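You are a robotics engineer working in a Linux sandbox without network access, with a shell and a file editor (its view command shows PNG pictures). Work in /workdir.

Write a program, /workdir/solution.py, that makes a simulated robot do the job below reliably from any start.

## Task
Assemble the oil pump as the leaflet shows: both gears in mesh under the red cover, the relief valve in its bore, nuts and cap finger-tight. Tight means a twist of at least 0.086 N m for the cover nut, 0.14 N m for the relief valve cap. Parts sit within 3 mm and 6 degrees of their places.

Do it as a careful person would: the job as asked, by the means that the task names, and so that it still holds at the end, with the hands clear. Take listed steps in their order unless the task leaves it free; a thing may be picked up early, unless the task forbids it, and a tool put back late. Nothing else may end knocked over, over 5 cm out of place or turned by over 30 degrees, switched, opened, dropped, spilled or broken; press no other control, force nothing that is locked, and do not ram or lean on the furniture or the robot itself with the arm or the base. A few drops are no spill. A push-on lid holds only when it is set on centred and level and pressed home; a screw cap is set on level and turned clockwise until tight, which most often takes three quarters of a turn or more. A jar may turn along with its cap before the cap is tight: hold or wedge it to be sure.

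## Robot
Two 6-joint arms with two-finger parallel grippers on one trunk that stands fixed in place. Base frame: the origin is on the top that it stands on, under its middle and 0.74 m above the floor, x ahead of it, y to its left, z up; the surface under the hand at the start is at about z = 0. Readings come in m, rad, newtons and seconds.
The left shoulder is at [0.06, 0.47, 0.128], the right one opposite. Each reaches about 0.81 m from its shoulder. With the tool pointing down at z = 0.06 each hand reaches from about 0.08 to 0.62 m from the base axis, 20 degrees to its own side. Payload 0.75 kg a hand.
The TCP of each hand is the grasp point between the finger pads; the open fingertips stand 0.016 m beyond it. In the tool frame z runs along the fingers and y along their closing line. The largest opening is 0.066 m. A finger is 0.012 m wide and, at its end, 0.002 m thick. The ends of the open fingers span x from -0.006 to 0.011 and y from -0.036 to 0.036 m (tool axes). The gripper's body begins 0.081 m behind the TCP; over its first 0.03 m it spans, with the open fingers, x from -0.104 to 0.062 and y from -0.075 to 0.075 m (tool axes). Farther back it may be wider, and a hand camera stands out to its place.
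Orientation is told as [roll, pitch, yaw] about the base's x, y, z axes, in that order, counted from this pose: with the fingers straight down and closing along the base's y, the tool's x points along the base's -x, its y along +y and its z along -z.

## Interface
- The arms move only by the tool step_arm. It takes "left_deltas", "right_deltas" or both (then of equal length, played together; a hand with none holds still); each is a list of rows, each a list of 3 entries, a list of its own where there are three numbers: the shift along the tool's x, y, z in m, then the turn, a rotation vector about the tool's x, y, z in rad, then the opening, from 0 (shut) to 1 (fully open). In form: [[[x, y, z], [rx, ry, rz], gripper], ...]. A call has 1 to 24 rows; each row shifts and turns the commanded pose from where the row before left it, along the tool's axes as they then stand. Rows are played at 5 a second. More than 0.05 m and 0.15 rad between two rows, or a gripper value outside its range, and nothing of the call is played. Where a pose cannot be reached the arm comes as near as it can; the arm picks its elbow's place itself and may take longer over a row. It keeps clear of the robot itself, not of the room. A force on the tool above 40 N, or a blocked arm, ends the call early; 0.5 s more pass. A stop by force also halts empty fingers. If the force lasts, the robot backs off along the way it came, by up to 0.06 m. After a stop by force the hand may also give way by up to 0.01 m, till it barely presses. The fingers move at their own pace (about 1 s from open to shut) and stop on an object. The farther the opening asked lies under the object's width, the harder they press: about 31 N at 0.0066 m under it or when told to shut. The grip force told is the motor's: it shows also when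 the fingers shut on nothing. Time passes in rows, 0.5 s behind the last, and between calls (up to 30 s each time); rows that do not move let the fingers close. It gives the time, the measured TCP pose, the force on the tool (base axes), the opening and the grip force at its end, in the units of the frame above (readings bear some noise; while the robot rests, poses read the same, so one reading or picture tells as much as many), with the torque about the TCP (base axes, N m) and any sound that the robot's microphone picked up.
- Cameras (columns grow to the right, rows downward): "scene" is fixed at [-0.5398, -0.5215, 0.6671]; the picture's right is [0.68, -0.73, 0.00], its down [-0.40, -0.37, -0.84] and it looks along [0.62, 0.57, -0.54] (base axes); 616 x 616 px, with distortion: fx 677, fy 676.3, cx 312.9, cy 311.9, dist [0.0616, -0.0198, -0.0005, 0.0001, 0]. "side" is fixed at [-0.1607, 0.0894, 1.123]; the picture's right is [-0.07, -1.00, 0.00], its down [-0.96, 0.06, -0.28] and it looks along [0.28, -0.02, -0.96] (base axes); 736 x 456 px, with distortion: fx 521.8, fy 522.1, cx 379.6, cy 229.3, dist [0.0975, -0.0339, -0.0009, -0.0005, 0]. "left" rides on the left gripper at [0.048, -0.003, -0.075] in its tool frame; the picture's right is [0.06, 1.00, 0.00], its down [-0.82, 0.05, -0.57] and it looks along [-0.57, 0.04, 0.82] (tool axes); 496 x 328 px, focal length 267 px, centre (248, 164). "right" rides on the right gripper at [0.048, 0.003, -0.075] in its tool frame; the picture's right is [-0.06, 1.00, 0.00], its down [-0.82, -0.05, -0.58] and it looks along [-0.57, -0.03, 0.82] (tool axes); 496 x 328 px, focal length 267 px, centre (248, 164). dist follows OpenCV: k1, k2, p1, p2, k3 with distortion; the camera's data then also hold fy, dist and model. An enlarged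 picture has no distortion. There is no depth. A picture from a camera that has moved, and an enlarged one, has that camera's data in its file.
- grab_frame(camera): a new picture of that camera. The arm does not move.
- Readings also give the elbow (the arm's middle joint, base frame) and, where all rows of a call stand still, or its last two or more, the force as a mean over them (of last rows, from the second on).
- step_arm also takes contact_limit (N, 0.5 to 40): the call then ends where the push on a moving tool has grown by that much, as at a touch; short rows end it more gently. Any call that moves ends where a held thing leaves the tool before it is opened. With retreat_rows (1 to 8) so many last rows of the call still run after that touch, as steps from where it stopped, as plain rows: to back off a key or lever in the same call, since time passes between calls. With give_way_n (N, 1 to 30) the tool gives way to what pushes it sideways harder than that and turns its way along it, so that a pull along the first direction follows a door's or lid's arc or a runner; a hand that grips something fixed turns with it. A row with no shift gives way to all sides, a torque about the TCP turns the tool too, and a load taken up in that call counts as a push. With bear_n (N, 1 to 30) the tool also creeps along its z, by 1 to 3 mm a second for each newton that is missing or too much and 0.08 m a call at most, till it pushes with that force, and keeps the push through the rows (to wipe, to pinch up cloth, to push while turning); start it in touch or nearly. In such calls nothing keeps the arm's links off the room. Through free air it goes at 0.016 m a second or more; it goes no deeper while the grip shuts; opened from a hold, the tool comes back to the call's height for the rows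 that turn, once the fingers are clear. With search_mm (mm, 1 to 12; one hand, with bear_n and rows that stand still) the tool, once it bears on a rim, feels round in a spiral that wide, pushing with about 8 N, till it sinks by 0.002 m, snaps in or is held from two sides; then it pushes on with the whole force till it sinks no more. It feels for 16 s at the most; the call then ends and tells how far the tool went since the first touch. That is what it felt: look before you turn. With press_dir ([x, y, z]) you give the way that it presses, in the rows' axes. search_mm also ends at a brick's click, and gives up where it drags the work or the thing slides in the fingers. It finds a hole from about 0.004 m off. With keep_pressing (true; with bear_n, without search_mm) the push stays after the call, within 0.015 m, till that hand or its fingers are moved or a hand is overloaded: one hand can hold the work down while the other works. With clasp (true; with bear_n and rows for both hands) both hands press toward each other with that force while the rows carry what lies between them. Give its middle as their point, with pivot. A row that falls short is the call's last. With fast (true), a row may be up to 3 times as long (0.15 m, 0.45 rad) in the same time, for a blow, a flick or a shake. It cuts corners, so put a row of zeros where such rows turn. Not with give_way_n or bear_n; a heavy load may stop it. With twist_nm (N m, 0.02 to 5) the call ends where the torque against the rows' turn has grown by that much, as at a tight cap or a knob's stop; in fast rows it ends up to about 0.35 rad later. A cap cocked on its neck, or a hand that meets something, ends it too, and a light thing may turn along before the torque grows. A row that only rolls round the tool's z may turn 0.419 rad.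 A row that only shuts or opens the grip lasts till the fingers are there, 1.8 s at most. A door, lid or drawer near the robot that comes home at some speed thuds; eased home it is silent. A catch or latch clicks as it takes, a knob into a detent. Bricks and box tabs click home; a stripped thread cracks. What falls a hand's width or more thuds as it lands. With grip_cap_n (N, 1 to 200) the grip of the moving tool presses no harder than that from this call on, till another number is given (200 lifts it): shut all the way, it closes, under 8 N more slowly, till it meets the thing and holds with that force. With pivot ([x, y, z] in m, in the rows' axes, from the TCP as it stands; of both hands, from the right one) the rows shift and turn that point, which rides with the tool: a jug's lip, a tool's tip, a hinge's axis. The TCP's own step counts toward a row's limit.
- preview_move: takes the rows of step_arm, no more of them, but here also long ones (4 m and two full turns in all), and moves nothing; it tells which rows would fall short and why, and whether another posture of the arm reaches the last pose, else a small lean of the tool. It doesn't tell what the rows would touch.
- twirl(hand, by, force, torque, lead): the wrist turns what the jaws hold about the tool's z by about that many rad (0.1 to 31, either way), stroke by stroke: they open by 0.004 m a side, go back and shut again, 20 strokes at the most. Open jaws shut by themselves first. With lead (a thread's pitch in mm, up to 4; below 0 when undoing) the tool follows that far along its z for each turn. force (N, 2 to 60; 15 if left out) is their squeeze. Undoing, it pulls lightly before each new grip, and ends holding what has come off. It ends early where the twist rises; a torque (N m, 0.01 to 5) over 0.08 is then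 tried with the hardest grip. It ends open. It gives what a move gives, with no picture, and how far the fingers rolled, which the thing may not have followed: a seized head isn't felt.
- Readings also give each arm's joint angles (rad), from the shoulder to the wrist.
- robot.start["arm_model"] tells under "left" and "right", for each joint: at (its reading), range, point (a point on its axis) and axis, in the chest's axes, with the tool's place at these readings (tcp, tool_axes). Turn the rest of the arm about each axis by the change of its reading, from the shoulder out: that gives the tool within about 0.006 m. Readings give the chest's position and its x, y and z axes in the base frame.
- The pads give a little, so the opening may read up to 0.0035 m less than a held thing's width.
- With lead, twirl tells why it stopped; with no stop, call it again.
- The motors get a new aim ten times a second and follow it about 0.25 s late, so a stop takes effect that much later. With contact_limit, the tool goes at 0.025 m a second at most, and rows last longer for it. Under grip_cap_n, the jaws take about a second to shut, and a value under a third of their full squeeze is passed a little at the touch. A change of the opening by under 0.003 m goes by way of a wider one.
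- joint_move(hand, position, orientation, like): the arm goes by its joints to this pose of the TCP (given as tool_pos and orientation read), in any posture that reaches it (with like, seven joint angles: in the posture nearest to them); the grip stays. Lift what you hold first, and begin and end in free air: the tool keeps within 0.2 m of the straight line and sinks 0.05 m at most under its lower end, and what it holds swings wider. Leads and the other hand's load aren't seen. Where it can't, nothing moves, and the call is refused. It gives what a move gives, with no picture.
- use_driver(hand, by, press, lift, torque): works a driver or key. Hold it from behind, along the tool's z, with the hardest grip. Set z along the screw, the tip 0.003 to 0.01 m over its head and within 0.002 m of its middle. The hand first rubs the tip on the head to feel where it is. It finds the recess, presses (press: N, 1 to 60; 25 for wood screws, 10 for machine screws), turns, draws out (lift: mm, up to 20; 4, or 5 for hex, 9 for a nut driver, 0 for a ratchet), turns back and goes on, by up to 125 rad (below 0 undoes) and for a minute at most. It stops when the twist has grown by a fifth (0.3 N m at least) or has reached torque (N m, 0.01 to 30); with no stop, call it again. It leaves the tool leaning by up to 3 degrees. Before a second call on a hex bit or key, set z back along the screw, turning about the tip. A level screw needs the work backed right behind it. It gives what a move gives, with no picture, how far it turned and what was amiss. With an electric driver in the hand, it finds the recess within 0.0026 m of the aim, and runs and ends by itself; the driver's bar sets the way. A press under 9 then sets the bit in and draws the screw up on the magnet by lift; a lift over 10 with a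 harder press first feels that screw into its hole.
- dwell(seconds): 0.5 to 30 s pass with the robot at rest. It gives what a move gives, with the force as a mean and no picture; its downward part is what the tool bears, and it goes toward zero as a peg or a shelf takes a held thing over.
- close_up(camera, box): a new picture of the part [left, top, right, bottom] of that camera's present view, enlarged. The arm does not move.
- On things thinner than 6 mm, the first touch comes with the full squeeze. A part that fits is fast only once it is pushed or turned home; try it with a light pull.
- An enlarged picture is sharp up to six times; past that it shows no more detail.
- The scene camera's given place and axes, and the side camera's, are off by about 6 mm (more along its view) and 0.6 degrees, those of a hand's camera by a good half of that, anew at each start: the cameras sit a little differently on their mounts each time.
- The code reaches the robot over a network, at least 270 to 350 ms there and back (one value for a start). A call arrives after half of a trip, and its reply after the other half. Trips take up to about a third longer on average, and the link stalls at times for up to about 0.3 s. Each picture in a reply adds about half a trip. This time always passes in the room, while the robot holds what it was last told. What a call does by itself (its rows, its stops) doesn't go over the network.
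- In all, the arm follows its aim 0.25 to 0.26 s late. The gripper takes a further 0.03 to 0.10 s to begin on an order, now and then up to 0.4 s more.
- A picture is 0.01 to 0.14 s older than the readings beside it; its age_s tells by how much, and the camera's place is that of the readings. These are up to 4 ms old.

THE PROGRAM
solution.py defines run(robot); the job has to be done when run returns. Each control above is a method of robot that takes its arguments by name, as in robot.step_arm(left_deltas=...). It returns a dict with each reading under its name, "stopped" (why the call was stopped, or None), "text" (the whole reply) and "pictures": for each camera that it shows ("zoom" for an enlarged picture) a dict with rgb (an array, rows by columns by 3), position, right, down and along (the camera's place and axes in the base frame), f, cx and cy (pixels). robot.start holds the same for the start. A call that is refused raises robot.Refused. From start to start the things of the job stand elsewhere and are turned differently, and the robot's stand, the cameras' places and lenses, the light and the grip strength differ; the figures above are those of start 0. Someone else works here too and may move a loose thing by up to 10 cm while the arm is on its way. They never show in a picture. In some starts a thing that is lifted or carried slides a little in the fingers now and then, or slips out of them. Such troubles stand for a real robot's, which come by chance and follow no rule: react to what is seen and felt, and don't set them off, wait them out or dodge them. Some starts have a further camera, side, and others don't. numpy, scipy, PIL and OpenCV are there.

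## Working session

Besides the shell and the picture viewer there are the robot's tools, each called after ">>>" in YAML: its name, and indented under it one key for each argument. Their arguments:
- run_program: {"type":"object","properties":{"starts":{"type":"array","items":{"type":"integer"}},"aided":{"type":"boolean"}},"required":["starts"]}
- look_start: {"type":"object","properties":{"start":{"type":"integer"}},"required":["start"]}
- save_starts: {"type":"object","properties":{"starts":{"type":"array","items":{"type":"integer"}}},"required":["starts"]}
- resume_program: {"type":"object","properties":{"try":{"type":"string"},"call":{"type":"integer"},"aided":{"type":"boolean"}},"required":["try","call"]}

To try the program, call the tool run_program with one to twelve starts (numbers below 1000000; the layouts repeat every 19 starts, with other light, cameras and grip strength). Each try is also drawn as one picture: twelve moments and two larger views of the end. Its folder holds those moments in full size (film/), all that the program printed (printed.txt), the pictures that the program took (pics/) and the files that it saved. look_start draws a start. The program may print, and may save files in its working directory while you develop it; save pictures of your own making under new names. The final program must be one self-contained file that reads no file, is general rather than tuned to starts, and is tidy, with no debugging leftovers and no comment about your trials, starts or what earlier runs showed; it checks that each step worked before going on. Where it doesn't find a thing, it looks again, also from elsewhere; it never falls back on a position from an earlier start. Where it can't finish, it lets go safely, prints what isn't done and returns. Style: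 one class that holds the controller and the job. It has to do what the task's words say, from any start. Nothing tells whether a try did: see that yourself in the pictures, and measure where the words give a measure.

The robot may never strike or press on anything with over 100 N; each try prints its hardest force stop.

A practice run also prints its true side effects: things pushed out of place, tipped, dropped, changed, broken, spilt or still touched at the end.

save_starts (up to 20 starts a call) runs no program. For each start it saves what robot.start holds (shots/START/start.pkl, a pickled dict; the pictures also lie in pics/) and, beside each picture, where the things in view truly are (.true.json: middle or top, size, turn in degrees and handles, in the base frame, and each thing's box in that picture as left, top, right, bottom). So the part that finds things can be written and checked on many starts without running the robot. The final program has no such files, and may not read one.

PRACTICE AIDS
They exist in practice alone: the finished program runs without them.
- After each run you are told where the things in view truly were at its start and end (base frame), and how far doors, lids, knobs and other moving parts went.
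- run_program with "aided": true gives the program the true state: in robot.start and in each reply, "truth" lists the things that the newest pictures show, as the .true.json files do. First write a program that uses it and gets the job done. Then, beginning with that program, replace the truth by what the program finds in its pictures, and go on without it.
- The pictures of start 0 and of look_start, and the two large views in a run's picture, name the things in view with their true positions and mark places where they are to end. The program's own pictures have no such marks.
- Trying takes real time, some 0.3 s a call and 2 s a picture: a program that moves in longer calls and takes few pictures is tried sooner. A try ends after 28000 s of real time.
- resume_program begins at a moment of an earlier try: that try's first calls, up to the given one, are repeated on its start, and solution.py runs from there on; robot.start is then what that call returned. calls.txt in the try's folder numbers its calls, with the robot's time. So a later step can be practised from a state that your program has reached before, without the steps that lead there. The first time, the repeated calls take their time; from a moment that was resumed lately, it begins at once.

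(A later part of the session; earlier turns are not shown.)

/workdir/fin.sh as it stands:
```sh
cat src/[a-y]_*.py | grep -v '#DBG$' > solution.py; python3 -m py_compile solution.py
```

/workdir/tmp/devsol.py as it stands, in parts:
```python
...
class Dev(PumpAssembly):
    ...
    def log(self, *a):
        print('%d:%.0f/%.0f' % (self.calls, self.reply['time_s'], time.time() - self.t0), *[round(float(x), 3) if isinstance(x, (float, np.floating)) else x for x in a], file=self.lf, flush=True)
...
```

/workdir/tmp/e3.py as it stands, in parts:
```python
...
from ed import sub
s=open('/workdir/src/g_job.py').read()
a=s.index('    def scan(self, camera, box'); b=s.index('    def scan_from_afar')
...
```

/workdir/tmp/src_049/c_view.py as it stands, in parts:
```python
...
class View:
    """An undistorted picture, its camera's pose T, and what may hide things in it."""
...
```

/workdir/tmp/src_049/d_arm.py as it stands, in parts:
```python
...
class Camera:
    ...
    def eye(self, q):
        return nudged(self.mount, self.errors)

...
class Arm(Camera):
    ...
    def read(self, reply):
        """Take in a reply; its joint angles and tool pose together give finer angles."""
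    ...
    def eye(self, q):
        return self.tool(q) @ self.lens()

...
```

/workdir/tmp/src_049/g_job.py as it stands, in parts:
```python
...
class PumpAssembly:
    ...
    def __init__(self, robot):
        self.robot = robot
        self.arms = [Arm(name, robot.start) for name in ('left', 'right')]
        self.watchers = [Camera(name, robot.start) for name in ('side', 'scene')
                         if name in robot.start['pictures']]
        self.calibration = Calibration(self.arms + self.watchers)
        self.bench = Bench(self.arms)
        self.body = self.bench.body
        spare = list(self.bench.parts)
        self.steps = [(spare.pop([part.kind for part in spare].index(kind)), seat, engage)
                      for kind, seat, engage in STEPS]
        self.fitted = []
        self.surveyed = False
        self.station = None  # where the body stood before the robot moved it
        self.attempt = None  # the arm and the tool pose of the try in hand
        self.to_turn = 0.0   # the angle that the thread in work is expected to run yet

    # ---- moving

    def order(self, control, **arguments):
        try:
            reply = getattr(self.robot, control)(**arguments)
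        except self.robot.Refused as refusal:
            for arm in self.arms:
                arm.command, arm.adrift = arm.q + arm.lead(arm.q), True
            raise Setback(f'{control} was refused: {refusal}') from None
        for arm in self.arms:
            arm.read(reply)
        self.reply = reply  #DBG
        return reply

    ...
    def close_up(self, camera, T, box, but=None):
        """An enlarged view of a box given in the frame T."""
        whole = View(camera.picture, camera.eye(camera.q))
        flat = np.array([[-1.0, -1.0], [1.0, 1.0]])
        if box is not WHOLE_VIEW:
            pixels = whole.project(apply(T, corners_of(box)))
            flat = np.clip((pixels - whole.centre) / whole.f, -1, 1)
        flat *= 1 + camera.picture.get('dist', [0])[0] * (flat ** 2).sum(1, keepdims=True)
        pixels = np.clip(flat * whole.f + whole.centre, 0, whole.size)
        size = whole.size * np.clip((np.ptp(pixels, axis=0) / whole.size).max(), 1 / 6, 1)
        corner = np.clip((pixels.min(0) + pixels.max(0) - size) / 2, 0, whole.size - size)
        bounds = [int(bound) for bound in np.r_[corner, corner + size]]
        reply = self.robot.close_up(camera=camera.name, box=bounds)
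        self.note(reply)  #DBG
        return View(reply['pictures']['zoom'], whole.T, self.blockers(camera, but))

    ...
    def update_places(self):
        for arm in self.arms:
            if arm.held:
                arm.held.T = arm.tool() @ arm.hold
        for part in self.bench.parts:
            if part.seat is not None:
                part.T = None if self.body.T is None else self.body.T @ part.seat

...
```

```bash
cd /workdir && cp tmp/good_049.py solution.py; sed -n '/STATE surveyed/,$p' runs/050_start574358/log.txt | cut -c1-150
```

```text
47:106/88 STATE surveyed cpu 30.135
47:106/88 left [ 2.46 -0.32 -2.77 -0.17  0.33  0.11] [ 0.93  0.1  -0.52 -1.84  0.15  0.19  0.    0.08 -0.04 -0.1  -0.    0.  ] [-0.12 -0.54  0.97  0.6
47:106/88 right [-1.75  0.64  7.29 -0.03 -0.1   0.08] [-1.56 -0.54  0.55  3.97  1.54 -1.81  0.   -0.03  0.05 -0.16  0.03  0.  ] [-0.35  0.8  -0.77 -0.
47:106/89 PLAN drive left 0.0 lean 0.0 direct True
49:116/93 travel left 4 [105.54 -30.76 129.93] [ 0.32 -1.98 -1.28  0.23  0.03  0.  ]
50:116/94 #27 look_drive share 0.794 602 T [103.29 -30.35   0.02] yaw 162.4 tilt 0.0 lm 8
52:120/95 settle 2 [ 0.81 -0.77  0.4  -0.37  0.06  0.19]
53:120/97 #28 look_drive share 0.807 611 T [102.8  -30.45   0.06] yaw 162.5 tilt 0.0 lm 8
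55:124/98 settle 2 [-0.01 -0.46  0.2  -0.16 -0.07 -0.19]
56:126/99 gap 12.0 force 32.9
57:126/100     TRUE drive [103. -30.   0.] -17.0 1
57:126/100 hold change [-0.16  0.19  0.11  0.61  0.39  0.04] gap 12.0
57:126/100 #29 held_drive share 0.808 495 T [103.   -30.32  -0.05] yaw 162.4 tilt 0.7 lm None
59:128/102     TRUE drive [103. -28.  21.] -17.0 0
59:128/102 hold change [-0.41  0.21  0.2  -0.19 -0.46 -0.34] gap 12.0
59:128/102 #30 held_drive share 0.834 493 T [103.49 -28.39  21.22] yaw 162.8 tilt 0.2 lm None
60:133/105 travel left 4 [111.31 121.32 114.13] [ 0.07 -0.91  0.62 -0.14 -0.06 -0.56]
61:133/106     TRUE drive [110. 125.  60.] -84.0 0
61:133/106 hold change [-0.17  0.13 -0.22 -0.14 -0.13 -0.16] gap 12.0
61:133/106 #31 held_drive share 0.774 491 T [111.19 124.45  60.5 ] yaw 96.0 tilt 0.1 lm None
62:133/106     TRUE drive [110. 125.  59.] -84.0 0
62:133/107 #32 look_body share 0.788 706 T [112.9  105.92   0.29] yaw -84.9 tilt 0.0 lm 6
63:136/108 settle 1 [ 0.3  -0.35  0.23  0.29  0.04 -0.1 ]
64:136/109     TRUE drive [110. 124.  38.] -85.0 0
64:136/109 hold change [ 0.    0.02  0.27 -0.05  0.13 -0.18] gap 12.0
64:136/109 #33 held_drive share 0.74 493 T [111.11 123.44  38.68] yaw 95.4 tilt 0.2 lm None
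65:136/110 #34 look_body share 0.814 693 T [112.76 105.88   0.2 ] yaw -84.9 tilt 0.0 lm 6
66:140/112 settle 1 [-0.1  -0.42  1.07 -0.15 -0.06  0.23]
67:141/113 lower [ -0.14  -0.05 -18.57  -0.23  -0.07   0.25] [0.8, 1.3, 0.7]
68:142/114 lower [  0.09   0.31 -14.08  -0.08   0.1   -0.23] [0.6, -1.2, 2.7]
69:144/114 lower [ 0.22  0.27 -8.94 -0.14  0.08 -0.21] [0.0, -0.8, 3.1]
70:145/116 lower [ 0.17  0.15 -4.46 -0.16  0.07 -0.23] [-0.2, -0.9, 2.6]
71:147/117 lower [ 0.05  0.07 -0.2   0.07  0.05  0.3 ] [-0.8, -1.3, 10.4]
71:147/117 SHORT drive -0.8
75:152/121     TRUE drive [110. 123.  12.] -85.0 0
75:152/121 #35 look_body share 0.763 934 T [112.72 105.95  -0.2 ] yaw -84.8 tilt 0.0 lm 6
76:152/122 on body [ 0.09 -0.41  0.94 -0.21 -0.02 -0.88] 0.825
76:152/122 #36 onbody_drive share 0.825 607 T [110.74 123.25  12.64] yaw 94.3 tilt 0.2 lm None
76:152/122 STATE end cpu 34.674
76:152/122 left [ 2.59 -0.38 -2.55 -0.06  0.15  0.12] [ 0.91  0.69 -0.31 -1.87 -0.12  0.17  0.   -0.01 -0.12 -0.32 -0.03  0.  ] [-1.82  3.95 -3.65  1.
76:152/122 right [-1.74  0.64  7.3  -0.03 -0.11  0.08] [-1.62 -0.64  0.69  3.97  1.5  -1.79  0.   -0.03  0.06 -0.16  0.03  0.  ] [-0.35  0.8  -0.77 -0
```

```bash
cd /workdir && cat > solution.py <<'E'
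def tell(tag, r):
    print(tag, r['left_tool_pos'], r['left_ft_force'], r['left_torque'], r['left_finger_gap'])
    for t in r.get('truth') or ():
        if t['name'] in ('drive gear', 'oil pump body'): print('   ', t['name'], t['centre'], t['foot_top_z'], t['yaw'], t['tilt'])
def run(robot):
    tell('start', robot.start)
    tell('look', {**robot.start, **robot.grab_frame(camera='left')})
    r = robot.step_arm(left_deltas=[[[0,0,0],[0,0,0],20/66]]*4)
    tell('opened', {**r, **robot.grab_frame(camera='left')})
    r = robot.step_arm(left_deltas=[[[0,0,-0.007],[0,0,0],20/66]]*5)
    tell('backed', {**r, **robot.grab_frame(camera='left')})
    raise RuntimeError('partial test only')
E
```

```text
(no output)
```

>>> resume_program:
  try: "049_start574358"
  call: 76
  aided: true

```text
start 574358: the program crashed; ended at 185 s after 5 calls; force stops 0; side effects: none; picture: runs/051_start574358/film.png
truly, at the start (base frame, m): oil pump body middle [0.124, 0.108, 0.039], turned -84.0 degrees; drive gear middle [0.103, -0.03, 0.035], turned -17.0 degrees; idler gear middle [0.249, 0.239, 0.025], turned 165.0 degrees; pump cover middle [0.046, 0.316, 0.013], turned -1.0 degrees; relief plunger middle [0.32, -0.282, 0.018], turned -134.0 degrees; relief spring middle [0.297, 0.083, 0.014], turned 173.0 degrees; cover nut middle [0.142, -0.159, 0.006], turned -72.0 degrees; cover nut middle [0.183, -0.017, 0.006], turned 153.0 degrees; relief valve cap middle [0.233, -0.088, 0.017], turned -20.0 degrees; leaflet middle [0.432, 0.009, 0.133], turned -93.0 degrees; duct tape middle [0.5, -0.35, 0.024], turned -78.0 degrees
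truly, at the end (base frame, m): oil pump body middle [0.124, 0.108, 0.039], turned -84.0 degrees; drive gear middle [0.111, 0.122, 0.066], turned -84.0 degrees; idler gear middle [0.249, 0.239, 0.025], turned 165.0 degrees; pump cover middle [0.046, 0.316, 0.013], turned -1.0 degrees; relief plunger middle [0.32, -0.282, 0.018], turned -134.0 degrees; relief spring middle [0.297, 0.083, 0.014], turned 173.0 degrees; cover nut middle [0.142, -0.159, 0.006], turned -72.0 degrees; cover nut middle [0.183, -0.017, 0.006], turned 153.0 degrees; relief valve cap middle [0.233, -0.088, 0.017], turned -20.0 degrees; duct tape middle [0.5, -0.35, 0.024], turned -78.0 degrees; leaflet middle [0.432, 0.009, 0.133], turned -93.0 degrees
start [0.1113, 0.1236, 0.0877] [-2.1, 5.2, 14.6] [0.22, -0.05, -0.03] 0.012
    oil pump body [0.124, 0.108, 0.039] [0.0, 0.077] -84.0 0
    drive gear [0.111, 0.122, 0.066] [0.031, 0.101] -84.0 1
look [0.1113, 0.1236, 0.0877] [-2.1, 5.2, 14.6] [0.22, -0.05, -0.03] 0.012
    oil pump body [0.124, 0.108, 0.039] [0.0, 0.077] -84.0 0
    drive gear [0.111, 0.122, 0.066] [0.031, 0.101] -84.0 1
opened [0.1113, 0.1236, 0.0874] [1.1, -1.3, 0.5] [0.08, 0.05, 0.04] 0.02
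    oil pump body [0.124, 0.108, 0.039] [0.0, 0.077] -84.0 0
    drive gear [0.111, 0.122, 0.066] [0.03, 0.101] -84.0 1
backed [0.1106, 0.128, 0.0996] [-0.7, 0.7, -6.8] [-0.16, -0.01, 0.01] 0.02
    oil pump body [0.124, 0.108, 0.039] [0.0, 0.077] -84.0 0
    drive gear [0.111, 0.122, 0.066] [0.03, 0.101] -84.0 1
Traceback (most recent call last):
  File "solution.py", line 12, in run
    raise RuntimeError('partial test only')
RuntimeError: partial test only
```

```bash
cd /workdir && cp tmp/good_049.py solution.py; grep -h -B7 "SHORT drive \(1[0-9]\|2\)\|SHORT plunger 1\|SHORT cover 2" runs/03[5-9]*/log.txt runs/04*/log.txt | grep "lower\|SHORT" | cut -c1-120 | tail -50
```

```text
451:830/1168 lower [  0.35   0.42 -10.66  -0.07  -0.12  -0.12] [0.1, -1.0, 4.3]
452:832/1171 lower [ 0.4   0.26 -5.26  0.07  0.05 -0.08] [0.1, -1.0, 4.3]
453:833/1173 lower [ 0.31 -0.31 -2.26  0.11 -0.06  0.1 ] [-1.1, -4.6, 14.4]
453:833/1173 SHORT plunger 1.262
290:527/566 lower [ -0.16   0.34 -24.35   0.21   0.07   0.08] [-1.0, -1.0, 5.8]
291:528/569 lower [  0.01   0.4  -18.33   0.17   0.05   0.09] [-0.7, 0.3, 5.1]
292:530/575 lower [ -0.09   0.32 -13.48   0.39  -0.08   0.08] [-2.3, -1.1, 5.1]
293:531/577 lower [-0.13  0.43 -7.78 -0.01 -0.24 -0.03] [-1.8, 1.2, 3.8]
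294:533/579 lower [-0.21  0.51 -3.41 -0.12 -0.14 -0.03] [-1.2, 0.4, 5.2]
295:534/582 lower [-0.44 -0.05 -2.49 -0.21  0.08  0.11] [-0.6, -3.9, 21.6]
295:534/582 SHORT plunger 1.495
224:404/460 lower [  0.41   0.62 -24.22  -0.21   0.1    0.09] [0.4, 0.7, 2.7]
225:406/462 lower [  0.39   0.21 -17.97   0.2   -0.02   0.04] [-0.6, 0.3, 2.6]
226:407/464 lower [  0.15  -0.05 -13.02   0.14  -0.03   0.08] [-0.6, 1.5, 3.4]
227:409/466 lower [ 0.24 -0.25 -8.43 -0.14 -0.05  0.08] [-0.9, 1.8, 2.5]
228:410/468 lower [-0.03 -0.17 -3.44 -0.14 -0.04 -0.35] [-0.9, 0.9, 5.2]
229:412/470 lower [ 0.19 -0.4  -2.05 -0.26  0.01 -0.31] [0.1, 1.1, 11.0]
229:412/470 SHORT plunger 1.049
72:185/401 lower [ -0.03   0.16 -20.12  -0.1    0.01   0.04] [0.2, -0.2, 2.6]
73:187/403 lower [  0.16   0.6  -18.12   0.16   0.03   0.06] [-0.6, -0.8, 12.5]
74:188/406 lower [ -0.03   1.16 -17.27   0.48   0.02  -0.2 ] [0.0, -0.8, 13.7]
74:188/406 SHORT drive 16.275
179:351/603 lower [ -0.49  -0.5  -28.97  -0.35   0.18  -0.09] [-0.5, 1.4, 2.2]
180:353/604 lower [ -0.3    0.4  -22.66   0.15  -0.02  -0.12] [-0.6, -3.7, -1.7]
181:354/606 lower [  0.09  -0.44 -18.26   0.2   -0.2    0.3 ] [0.9, 0.3, 2.8]
182:356/607 lower [  0.02  -0.31 -13.99  -0.06   0.21  -0.04] [0.8, 1.7, 3.2]
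183:357/608 lower [-0.39 -0.33 -8.99 -0.11 -0.02 -0.07] [0.4, 0.7, 1.4]
184:358/610 lower [-0.56 -0.27 -4.2  -0.05  0.04  0.39] [1.4, 1.5, 1.8]
185:360/611 lower [ 0.06 -0.39 -3.27 -0.07  0.04 -0.38] [1.6, -2.3, 12.2]
185:360/611 SHORT cover 2.266
93:254/580 lower [ -0.01  -0.02 -21.21  -0.18   0.02   0.09] [0.0, -2.0, 0.5]
94:255/581 lower [  0.41  -0.19 -19.46  -0.13   0.06  -0.04] [0.5, 3.1, 12.1]
95:257/583 lower [  0.51   0.27 -19.09  -0.26   0.13  -0.03] [0.2, 1.9, 16.2]
95:257/583 SHORT drive 18.092
88:211/435 lower [ -0.29  -0.46 -22.28  -0.2    0.12   0.18] [-0.3, 2.1, 14.7]
89:213/436 lower [ -0.31  -0.53 -21.74  -0.52   0.17   0.19] [0.6, 1.0, 19.1]
89:213/436 SHORT drive 20.739
417:733/872 lower [ -0.07  -0.27 -24.33  -0.02   0.12  -0.17] [1.0, 0.4, 6.4]
418:735/874 lower [ -0.43   0.24 -18.08   0.25  -0.22   0.4 ] [0.4, 1.8, 4.0]
419:736/876 lower [ -0.13   0.3  -12.96   0.18   0.11  -0.27] [0.2, 0.4, 2.6]
420:738/877 lower [-0.4   0.48 -7.06 -0.1  -0.06  0.27] [0.5, 1.0, 4.1]
421:739/878 lower [-0.03  0.31 -2.15 -0.04  0.12  0.42] [1.7, 1.5, 7.3]
422:741/880 lower [-0.5   0.14 -2.15 -0.27  0.05 -0.05] [-0.9, -2.9, 10.2]
422:741/880 SHORT plunger 1.155
262:623/1005 lower [  0.56   0.38 -33.65  -0.06   0.01  -0.11] [1.0, -2.8, 7.4]
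263:625/1006 lower [  0.34   0.97 -32.07   0.21   0.1   -0.1 ] [-1.1, -1.0, 9.2]
264:626/1008 lower [ -0.45   0.19 -27.42   0.03   0.06  -0.11] [-0.3, -2.6, 9.8]
265:628/1009 lower [ -0.9    0.62 -25.62   0.34   0.25   0.03] [1.6, 0.0, 13.5]
266:629/1010 lower [ -1.23   0.52 -25.     0.48   0.3    0.02] [1.7, -1.6, 16.8]
266:629/1010 SHORT cover 23.998
```

```bash
cd /workdir && cat > solution.py <<'E'
def tell(tag, r):
    print(tag, r['left_tool_pos'], r['left_ft_force'], r['left_torque'], r['left_finger_gap'], [(t['name'][:5], t['centre'], t['yaw'], t['tilt']) for t in r.get('truth') or () if t['name'] in ('drive gear', 'oil pump body')])
def run(robot):
    def go(tag, rows):
        r = robot.step_arm(left_deltas=rows)
        tell(tag, {**r, **robot.grab_frame(camera='left')})
    go('twist', [[[0,0,0],[0,0,0.15],0]]*2)
    go('back', [[[0,0,0],[0,0,-0.15],0]]*2)
    go('lift', [[[0,0,-0.007],[0,0,0],0]]*5)
    go('lift', [[[0,0,-0.007],[0,0,0],0]]*2)
    raise RuntimeError('partial test only')
E
```

```text
(no output)
```

>>> resume_program:
  try: "049_start574358"
  call: 76
  aided: true

```text
start 574358: the program crashed; ended at 187 s after 8 calls; force stops 0; side effects: oil drive is still touched; picture: runs/052_start574358/film.png
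truly, at the start (base frame, m): oil pump body middle [0.124, 0.108, 0.039], turned -84.0 degrees; drive gear middle [0.103, -0.03, 0.035], turned -17.0 degrees; idler gear middle [0.249, 0.239, 0.025], turned 165.0 degrees; pump cover middle [0.046, 0.316, 0.013], turned -1.0 degrees; relief plunger middle [0.32, -0.282, 0.018], turned -134.0 degrees; relief spring middle [0.297, 0.083, 0.014], turned 173.0 degrees; cover nut middle [0.142, -0.159, 0.006], turned -72.0 degrees; cover nut middle [0.183, -0.017, 0.006], turned 153.0 degrees; relief valve cap middle [0.233, -0.088, 0.017], turned -20.0 degrees; leaflet middle [0.432, 0.009, 0.133], turned -93.0 degrees; duct tape middle [0.5, -0.35, 0.024], turned -78.0 degrees
truly, at the end (base frame, m): oil pump body middle [0.124, 0.118, 0.059], turned -82.0 degrees; drive gear middle [0.112, 0.131, 0.086], turned -82.0 degrees; idler gear middle [0.249, 0.239, 0.025], turned 165.0 degrees; pump cover middle [0.046, 0.316, 0.013], turned -1.0 degrees; relief plunger middle [0.32, -0.282, 0.018], turned -134.0 degrees; relief spring middle [0.297, 0.083, 0.014], turned 173.0 degrees; cover nut middle [0.142, -0.159, 0.006], turned -72.0 degrees; cover nut middle [0.183, -0.017, 0.006], turned 153.0 degrees; relief valve cap middle [0.233, -0.088, 0.017], turned -20.0 degrees; duct tape middle [0.5, -0.35, 0.024], turned -78.0 degrees; leaflet middle [0.432, 0.009, 0.133], turned -93.0 degrees
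twist [0.1105, 0.1235, 0.0855] [-1.2, 6.1, 13.2] [0.09, -0.08, 0.14] 0.0124 [('oil p', [0.124, 0.108, 0.039], -84.0, 0), ('drive', [0.111, 0.123, 0.065], -84.0, 3)]
back [0.1117, 0.1235, 0.084] [1.0, 3.2, 10.0] [0.12, 0.09, -0.11] 0.0122 [('oil p', [0.124, 0.107, 0.039], -84.0, 0), ('drive', [0.111, 0.123, 0.064], -84.0, 6)]
lift [0.1121, 0.13, 0.0951] [-0.9, 2.3, -13.2] [-0.14, 0.0, -0.03] 0.012 [('oil p', [0.124, 0.119, 0.048], -82.0, 5), ('drive', [0.111, 0.132, 0.075], -82.0, 1)]
lift [0.1121, 0.1295, 0.1058] [-0.6, 0.2, -14.6] [-0.18, 0.01, -0.01] 0.012 [('oil p', [0.124, 0.119, 0.058], -82.0, 4), ('drive', [0.112, 0.131, 0.086], -82.0, 2)]
Traceback (most recent call last):
  File "solution.py", line 11, in run
    raise RuntimeError('partial test only')
RuntimeError: partial test only
```

```bash
cd /workdir && cp solution.py tmp/twist_test.py; cp tmp/good_049.py solution.py; sed -n '/def lead/,/def solids/p' src/d_arm.py
```

```text
    def lead(self, q):
        """How far the command has to lie beyond q for the joints to come to rest there."""
        torque = self.gravity(q)
        friction = self.FRICTION + self.LOAD_FRICTION * np.abs(torque)
        trim = np.where(self.way > 0, self.trim[1], self.trim[-1])
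        return self.way * friction - self.DROOP * torque + trim

    def drift(self):
        """The part of the learnt lead that is the same both ways."""
        return (self.trim[1] + self.trim[-1]) / 2

    def balance(self, q):
        """The command that urges no joint away from q."""
        return q - self.DROOP * self.gravity(q) + self.drift()

    def press(self, force):
        """The command that makes the tool bear down with this force, beyond the friction."""
        T, points, axes = self.chain(self.q)
        urge = -force * np.cross(axes, T[:3, 3] - points)[:, 2] / 1000 * self.GIVE
        self.way = np.where(urge, np.sign(urge), self.way)
        return np.where(urge, self.q + self.lead(self.q) + urge, self.command)

    def solids(self, T, gap):
```

```bash
cd /workdir && python3 - <<'E'
s=open('tmp/twist_test.py').read()
a=s.index("    go('twist'"); b=s.index("    raise Runtime")
s=s[:a]+"""    go('ease', [[[0,0,-0.006],[0,0,0],0]]*3)
    for k in range(2):
        go('rock', [[[0,0,0],r,0] for r in ([0.06,0,0],[-0.12,0,0],[0.12,0,0],[-0.06,0,0],[0,0.06,0],[0,-0.12,0],[0,0.12,0],[0,-0.06,0])])
        go('ease', [[[0,0,-0.005],[0,0,0],0]])
    go('lift', [[[0,0,-0.007],[0,0,0],0]]*3)
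"""+s[b:]
open('solution.py','w').write(s)
E
```

```text
(no output)
```

>>> resume_program:
  try: "049_start574358"
  call: 76
  aided: true

```text
start 574358: the program crashed; ended at 192 s after 12 calls; force stops 0; side effects: oil drive is still touched; picture: runs/053_start574358/film.png
truly, at the start (base frame, m): oil pump body middle [0.124, 0.108, 0.039], turned -84.0 degrees; drive gear middle [0.103, -0.03, 0.035], turned -17.0 degrees; idler gear middle [0.249, 0.239, 0.025], turned 165.0 degrees; pump cover middle [0.046, 0.316, 0.013], turned -1.0 degrees; relief plunger middle [0.32, -0.282, 0.018], turned -134.0 degrees; relief spring middle [0.297, 0.083, 0.014], turned 173.0 degrees; cover nut middle [0.142, -0.159, 0.006], turned -72.0 degrees; cover nut middle [0.183, -0.017, 0.006], turned 153.0 degrees; relief valve cap middle [0.233, -0.088, 0.017], turned -20.0 degrees; leaflet middle [0.432, 0.009, 0.133], turned -93.0 degrees; duct tape middle [0.5, -0.35, 0.024], turned -78.0 degrees
truly, at the end (base frame, m): oil pump body middle [0.122, 0.115, 0.039], turned -85.0 degrees; drive gear middle [0.112, 0.128, 0.091], turned -84.0 degrees; idler gear middle [0.249, 0.239, 0.025], turned 165.0 degrees; pump cover middle [0.046, 0.316, 0.013], turned -1.0 degrees; relief plunger middle [0.32, -0.282, 0.018], turned -134.0 degrees; relief spring middle [0.297, 0.083, 0.014], turned 173.0 degrees; cover nut middle [0.142, -0.159, 0.006], turned -72.0 degrees; cover nut middle [0.183, -0.017, 0.006], turned 153.0 degrees; relief valve cap middle [0.233, -0.088, 0.017], turned -20.0 degrees; duct tape middle [0.5, -0.35, 0.024], turned -78.0 degrees; leaflet middle [0.432, 0.009, 0.133], turned -93.0 degrees
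ease [0.1098, 0.1295, 0.0885] [-0.8, 8.7, -9.5] [-0.11, -0.02, 0.0] 0.012 [('oil p', [0.122, 0.115, 0.039], -85.0, 1), ('drive', [0.11, 0.129, 0.067], -85.0, 1)]
rock [0.1122, 0.1245, 0.0928] [1.9, -5.9, -0.1] [0.2, 0.07, 0.01] 0.012 [('oil p', [0.122, 0.115, 0.039], -85.0, 0), ('drive', [0.112, 0.123, 0.071], -84.0, 1)]
ease [0.112, 0.1258, 0.092] [0.3, -2.0, -3.8] [-0.18, -0.05, -0.02] 0.012 [('oil p', [0.122, 0.115, 0.039], -85.0, 0), ('drive', [0.111, 0.125, 0.07], -84.0, 2)]
rock [0.1121, 0.1242, 0.0958] [2.4, -7.1, -0.9] [0.13, 0.07, 0.0] 0.012 [('oil p', [0.122, 0.115, 0.039], -85.0, 0), ('drive', [0.112, 0.123, 0.073], -84.0, 1)]
ease [0.1116, 0.1258, 0.095] [1.1, -4.1, -5.1] [-0.18, -0.02, 0.01] 0.012 [('oil p', [0.122, 0.115, 0.039], -85.0, 0), ('drive', [0.111, 0.125, 0.074], -84.0, 2)]
lift [0.1114, 0.1281, 0.1122] [-0.5, -0.1, -7.5] [-0.13, -0.01, 0.03] 0.012 [('oil p', [0.122, 0.115, 0.039], -85.0, 0), ('drive', [0.112, 0.128, 0.091], -84.0, 3)]
Traceback (most recent call last):
  File "solution.py", line 12, in run
    raise RuntimeError('partial test only')
RuntimeError: partial test only
```

```bash
cd /workdir && cp solution.py tmp/rock_test.py; cp tmp/good_049.py solution.py
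```

```text
(no output)
```

```bash
cd /workdir && python3 - <<'E'
import glob,re,collections
tab=collections.Counter()
for f in sorted(glob.glob('runs/03[3-9]*/log.txt')+glob.glob('runs/04[0-5]*/log.txt')):
    L=[l for l in open(f) if re.match(r'\d+:\d+/',l)]
    t=lambda l:int(l.split(':')[1].split('/')[0])
    for i,l in enumerate(L):
        if ' SHORT ' in l:
            k,v=l.split()[2],float(l.split()[3]); bad=v>{'nut':10.7,'cap':9.5}.get(k,6)
            j=max(n for n in range(i) if ' settle ' in L[n])
            tries=int(L[j].split()[2]); nxt=L[j] if tries else L[j+1]
            gap=t(nxt)-t(L[j-1])-1.5*max(tries,1)
            tab[('slow' if gap>5 else 'quick', 'stall' if bad else 'ok')]+=1
            if bad: print(f[5:-8],k,v,gap,end=' | ')
print(); print(tab)
E
head -22 src/a_geom.py; sed -n '/def read/,/def chain/p' src/d_arm.py | head -30
```

```text
033_start82 drive 16.495 14.5 | 033_start84 nut 12.777 1.0 | 033_start86 drive 20.947 14.0 | 034_start91 drive 17.7 15.0 | 034_start91 idler 17.309 1.5 | 034_start91 idler 17.681 0.5 | 034_start91 idler 17.722 1.0 | 034_start91 idler 17.74 1.0 | 034_start91 idler 18.869 2.0 | 034_start91 idler 17.598 0.5 | 034_start91 idler 17.995 1.5 | 034_start91 idler 18.543 1.0 | 034_start91 idler 17.685 1.5 | 034_start91 idler 18.395 0.5 | 034_start91 idler 17.739 1.5 | 034_start91 idler 18.147 1.5 | 034_start91 idler 17.938 1.5 | 034_start91 idler 18.513 1.5 | 034_start91 idler 17.827 1.5 | 034_start91 idler 18.165 1.0 | 034_start91 idler 18.109 1.5 | 037_start107 cap 14.525 1.0 | 037_start111 nut 17.135 2.0 | 038_start148 cap 17.227 1.0 | 040_start178 drive 16.275 14.5 | 041_start202 drive 18.092 17.5 | 041_start204 drive 20.739 16.0 | 043_start303229 nut 12.68 1.0 | 043_start310991 cap 31.178 2.5 | 044_start214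 cover 39.201 10.5 | 044_start214 cover 36.995 -0.5 | 044_start214 cover 23.998 7.5 | 
Counter({('quick', 'ok'): 695, ('slow', 'ok'): 27, ('quick', 'stall'): 24, ('slow', 'stall'): 8})
"""Assemble the oil pump: gears, cover, nuts, relief plunger, spring and cap.

Lengths are in millimetres and angles in radians; a pose is a 4x4 matrix. The
readings of the arms are too coarse for these fits, so every grasp and every
insertion is steered by matching edge models of the parts to camera pictures.
"""
import contextlib
import copy
import functools
import itertools

import cv2
import numpy as np
from scipy.spatial import ConvexHull, cKDTree
from scipy.spatial.transform import Rotation

DEG = np.pi / 180
EX, EY, EZ = np.eye(3)


# ------------------------------------------------------------------ geometry

    def read(self, reply):
        """Take in a reply; its joint angles and tool pose together give finer angles."""
        q = np.array(reply[self.name + '_joint angles'])[self.JOINTS]
        turned = Rotation.from_euler('xyz', reply[self.name + '_orientation']).as_matrix()
        told = pose(np.array(reply[self.name + '_tool_pos']) * 1000, turned @ DOWN)
        T, points, axes = self.chain(q)
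        weights = 1 / np.array([0.12] * 3 + [7e-4] * 3)
        slopes = np.c_[np.cross(axes, T[:3, 3] - points), axes] * weights
        self.q = q + np.linalg.solve(slopes @ slopes.T + np.eye(6) / 6e-4 ** 2,
                                     slopes @ (between(T, told) * weights))
        self.gap = reply[self.name + '_finger_gap'] * 1000
        self.force = np.array(reply[self.name + '_ft_force'])
        self.torque = np.array(reply[self.name + '_torque'])

    def emptied(self):
        """Whether the fingers have shut further than the held part would let them."""
        return self.held is not None and self.gap < self.width - 4

    def chain(self, q):
```

```bash
cd /workdir && python3 - <<'E'
def sub(f,a,b):
    s=open(f).read(); assert s.count(a)==1,(f,a,s.count(a)); open(f,'w').write(s.replace(a,b))
sub('src/a_geom.py',"import itertools\n","import itertools\nimport time\n")
sub('src/g_job.py',"""        self.to_turn = 0.0   # the angle that the thread in work is expected to run yet
""","""        self.to_turn = 0.0   # the angle that the thread in work is expected to run yet
        self.read_at = 0.0   # the processor time of the last readings
""")
sub('src/g_job.py',"""            arm.read(reply)
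""","""            arm.read(reply)
        self.read_at = time.process_time()
""")
sub('src/g_job.py',"""        whole = View(camera.picture, camera.eye(camera.q))
""","""        if camera in self.arms and time.process_time() > self.read_at + 2.5:
            # The joints creep while the program computes, so they are read afresh.
            self.order('dwell', seconds=0.5)
            self.update_places()
        whole = View(camera.picture, camera.eye(camera.q))
""")
E
cat > solution.py <<'E'
def run(robot):
    keys=[a+k for a in ('left','right') for k in ('_joint angles','_orientation','_tool_pos','_finger_gap','_ft_force','_torque')]
    print([robot.start[k] for k in keys])
    r=robot.dwell(seconds=0.5); print([r[k] for k in keys], r['stopped'])
    r=robot.step_arm(left_deltas=[[[0,0,0],[0,0,0],0]]*3); print([r[k] for k in keys])
    raise RuntimeError('partial test only')
E
```

```text
(no output)
```

>>> resume_program:
  try: "049_start574358"
  call: 76
  aided: false

```text
start 574358: the program crashed; ended at 181 s after 2 calls; force stops 0; side effects: oil drive is still touched; picture: runs/054_start574358/film.png
truly, at the start (base frame, m): oil pump body middle [0.124, 0.108, 0.039], turned -84.0 degrees; drive gear middle [0.103, -0.03, 0.035], turned -17.0 degrees; idler gear middle [0.249, 0.239, 0.025], turned 165.0 degrees; pump cover middle [0.046, 0.316, 0.013], turned -1.0 degrees; relief plunger middle [0.32, -0.282, 0.018], turned -134.0 degrees; relief spring middle [0.297, 0.083, 0.014], turned 173.0 degrees; cover nut middle [0.142, -0.159, 0.006], turned -72.0 degrees; cover nut middle [0.183, -0.017, 0.006], turned 153.0 degrees; relief valve cap middle [0.233, -0.088, 0.017], turned -20.0 degrees; leaflet middle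 [0.432, 0.009, 0.133], turned -93.0 degrees; duct tape middle [0.5, -0.35, 0.024], turned -78.0 degrees
truly, at the end (base frame, m): oil pump body middle [0.124, 0.107, 0.039], turned -84.0 degrees; drive gear middle [0.111, 0.122, 0.065], turned -84.0 degrees; idler gear middle [0.249, 0.239, 0.025], turned 165.0 degrees; pump cover middle [0.046, 0.316, 0.013], turned -1.0 degrees; relief plunger middle [0.32, -0.282, 0.018], turned -134.0 degrees; relief spring middle [0.297, 0.083, 0.014], turned 173.0 degrees; cover nut middle [0.142, -0.159, 0.006], turned -72.0 degrees; cover nut middle [0.183, -0.017, 0.006], turned 153.0 degrees; relief valve cap middle [0.233, -0.088, 0.017], turned -20.0 degrees; duct tape middle [0.5, -0.35, 0.024], turned -78.0 degrees; leaflet middle [0.432, 0.009, 0.133], turned -93.0 degrees
[[1.4, 0.075, 0.0, 1.963, 0.047, 1.1, -0.08], [-0.042, -0.005, -1.457], [0.1113, 0.1236, 0.0877], 0.012, [-2.1, 5.2, 14.6], [0.22, -0.05, -0.03], [0.026, -0.251, 0.0, 2.035, -0.072, 1.33, 0.035], [-0.068, -0.031, 0.007], [0.3426, -0.4765, 0.1707], 0.066, [-0.2, -0.8, 0.8], [-0.01, 0.01, -0.01]]
[[1.4, 0.077, 0.0, 1.963, 0.047, 1.1, -0.08], [-0.042, -0.005, -1.457], [0.1113, 0.1236, 0.0874], 0.012, [-2.2, 5.6, 13.8], [0.26, -0.02, -0.01], [0.026, -0.251, 0.0, 2.035, -0.072, 1.33, 0.035], [-0.068, -0.031, 0.007], [0.3426, -0.4765, 0.1707], 0.066, [-1.0, 0.2, -0.1], [-0.05, -0.01, 0.0]] None
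[[1.4, 0.077, 0.0, 1.965, 0.047, 1.1, -0.08], [-0.042, -0.005, -1.457], [0.1111, 0.1234, 0.087], 0.012, [-0.6, 5.7, 13.4], [0.24, 0.0, 0.0], [0.026, -0.251, 0.0, 2.035, -0.072, 1.33, 0.035], [-0.068, -0.031, 0.007], [0.3426, -0.4765, 0.1707], 0.066, [-0.2, -1.0, 0.6], [0.0, 0.01, -0.01]]
Traceback (most recent call last):
  File "solution.py", line 6, in run
    raise RuntimeError('partial test only')
RuntimeError: partial test only
```

```bash
cd /workdir && sh fin.sh && python3 tmp/lint.py solution.py; awk 'length>100' solution.py | wc -l; grep -nE "DBG|self\.log|self\.show|pickle|truth|open\(" solution.py; grep -nw "time" solution.py; cp solution.py tmp/cand_055.py; diff tmp/good_049.py solution.py; python3 -c "
L=[7,11,0,2,5,9,12,14,16,13]
out=[]
for i,l in enumerate(L):
    n=611000+i*7919
    n+= (l-n)%19
    out.append(n)
print(out,[n%19 for n in out])
"
```

```text
unused globals {'run'}
eye unused {'q'}
solve unused {'landmark'}
rested unused {'share'}
unused attrs set()
self attrs not defined {'LEAST_STEP', 'GIVE', 'CELL', 'FRICTION', 'LOAD_FRICTION', 'BINS', 'JOINTS', 'DROOP'}
0
11:import time
1533:        self.read_at = 0.0   # the processor time of the last readings
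1546:        self.read_at = time.process_time()
1685:        if camera in self.arms and time.process_time() > self.read_at + 2.5:
10a11
> import time
1531a1533
>         self.read_at = 0.0   # the processor time of the last readings
1543a1546
>         self.read_at = time.process_time()
1681a1685,1688
>         if camera in self.arms and time.process_time() > self.read_at + 2.5:
>             # The joints creep while the program computes, so they are read afresh.
>             self.order('dwell', seconds=0.5)
>             self.update_places()
[611009, 618936, 626848, 634773, 642680, 650607, 658514, 666439, 674364, 682284] [7, 11, 0, 2, 5, 9, 12, 14, 16, 13]
```

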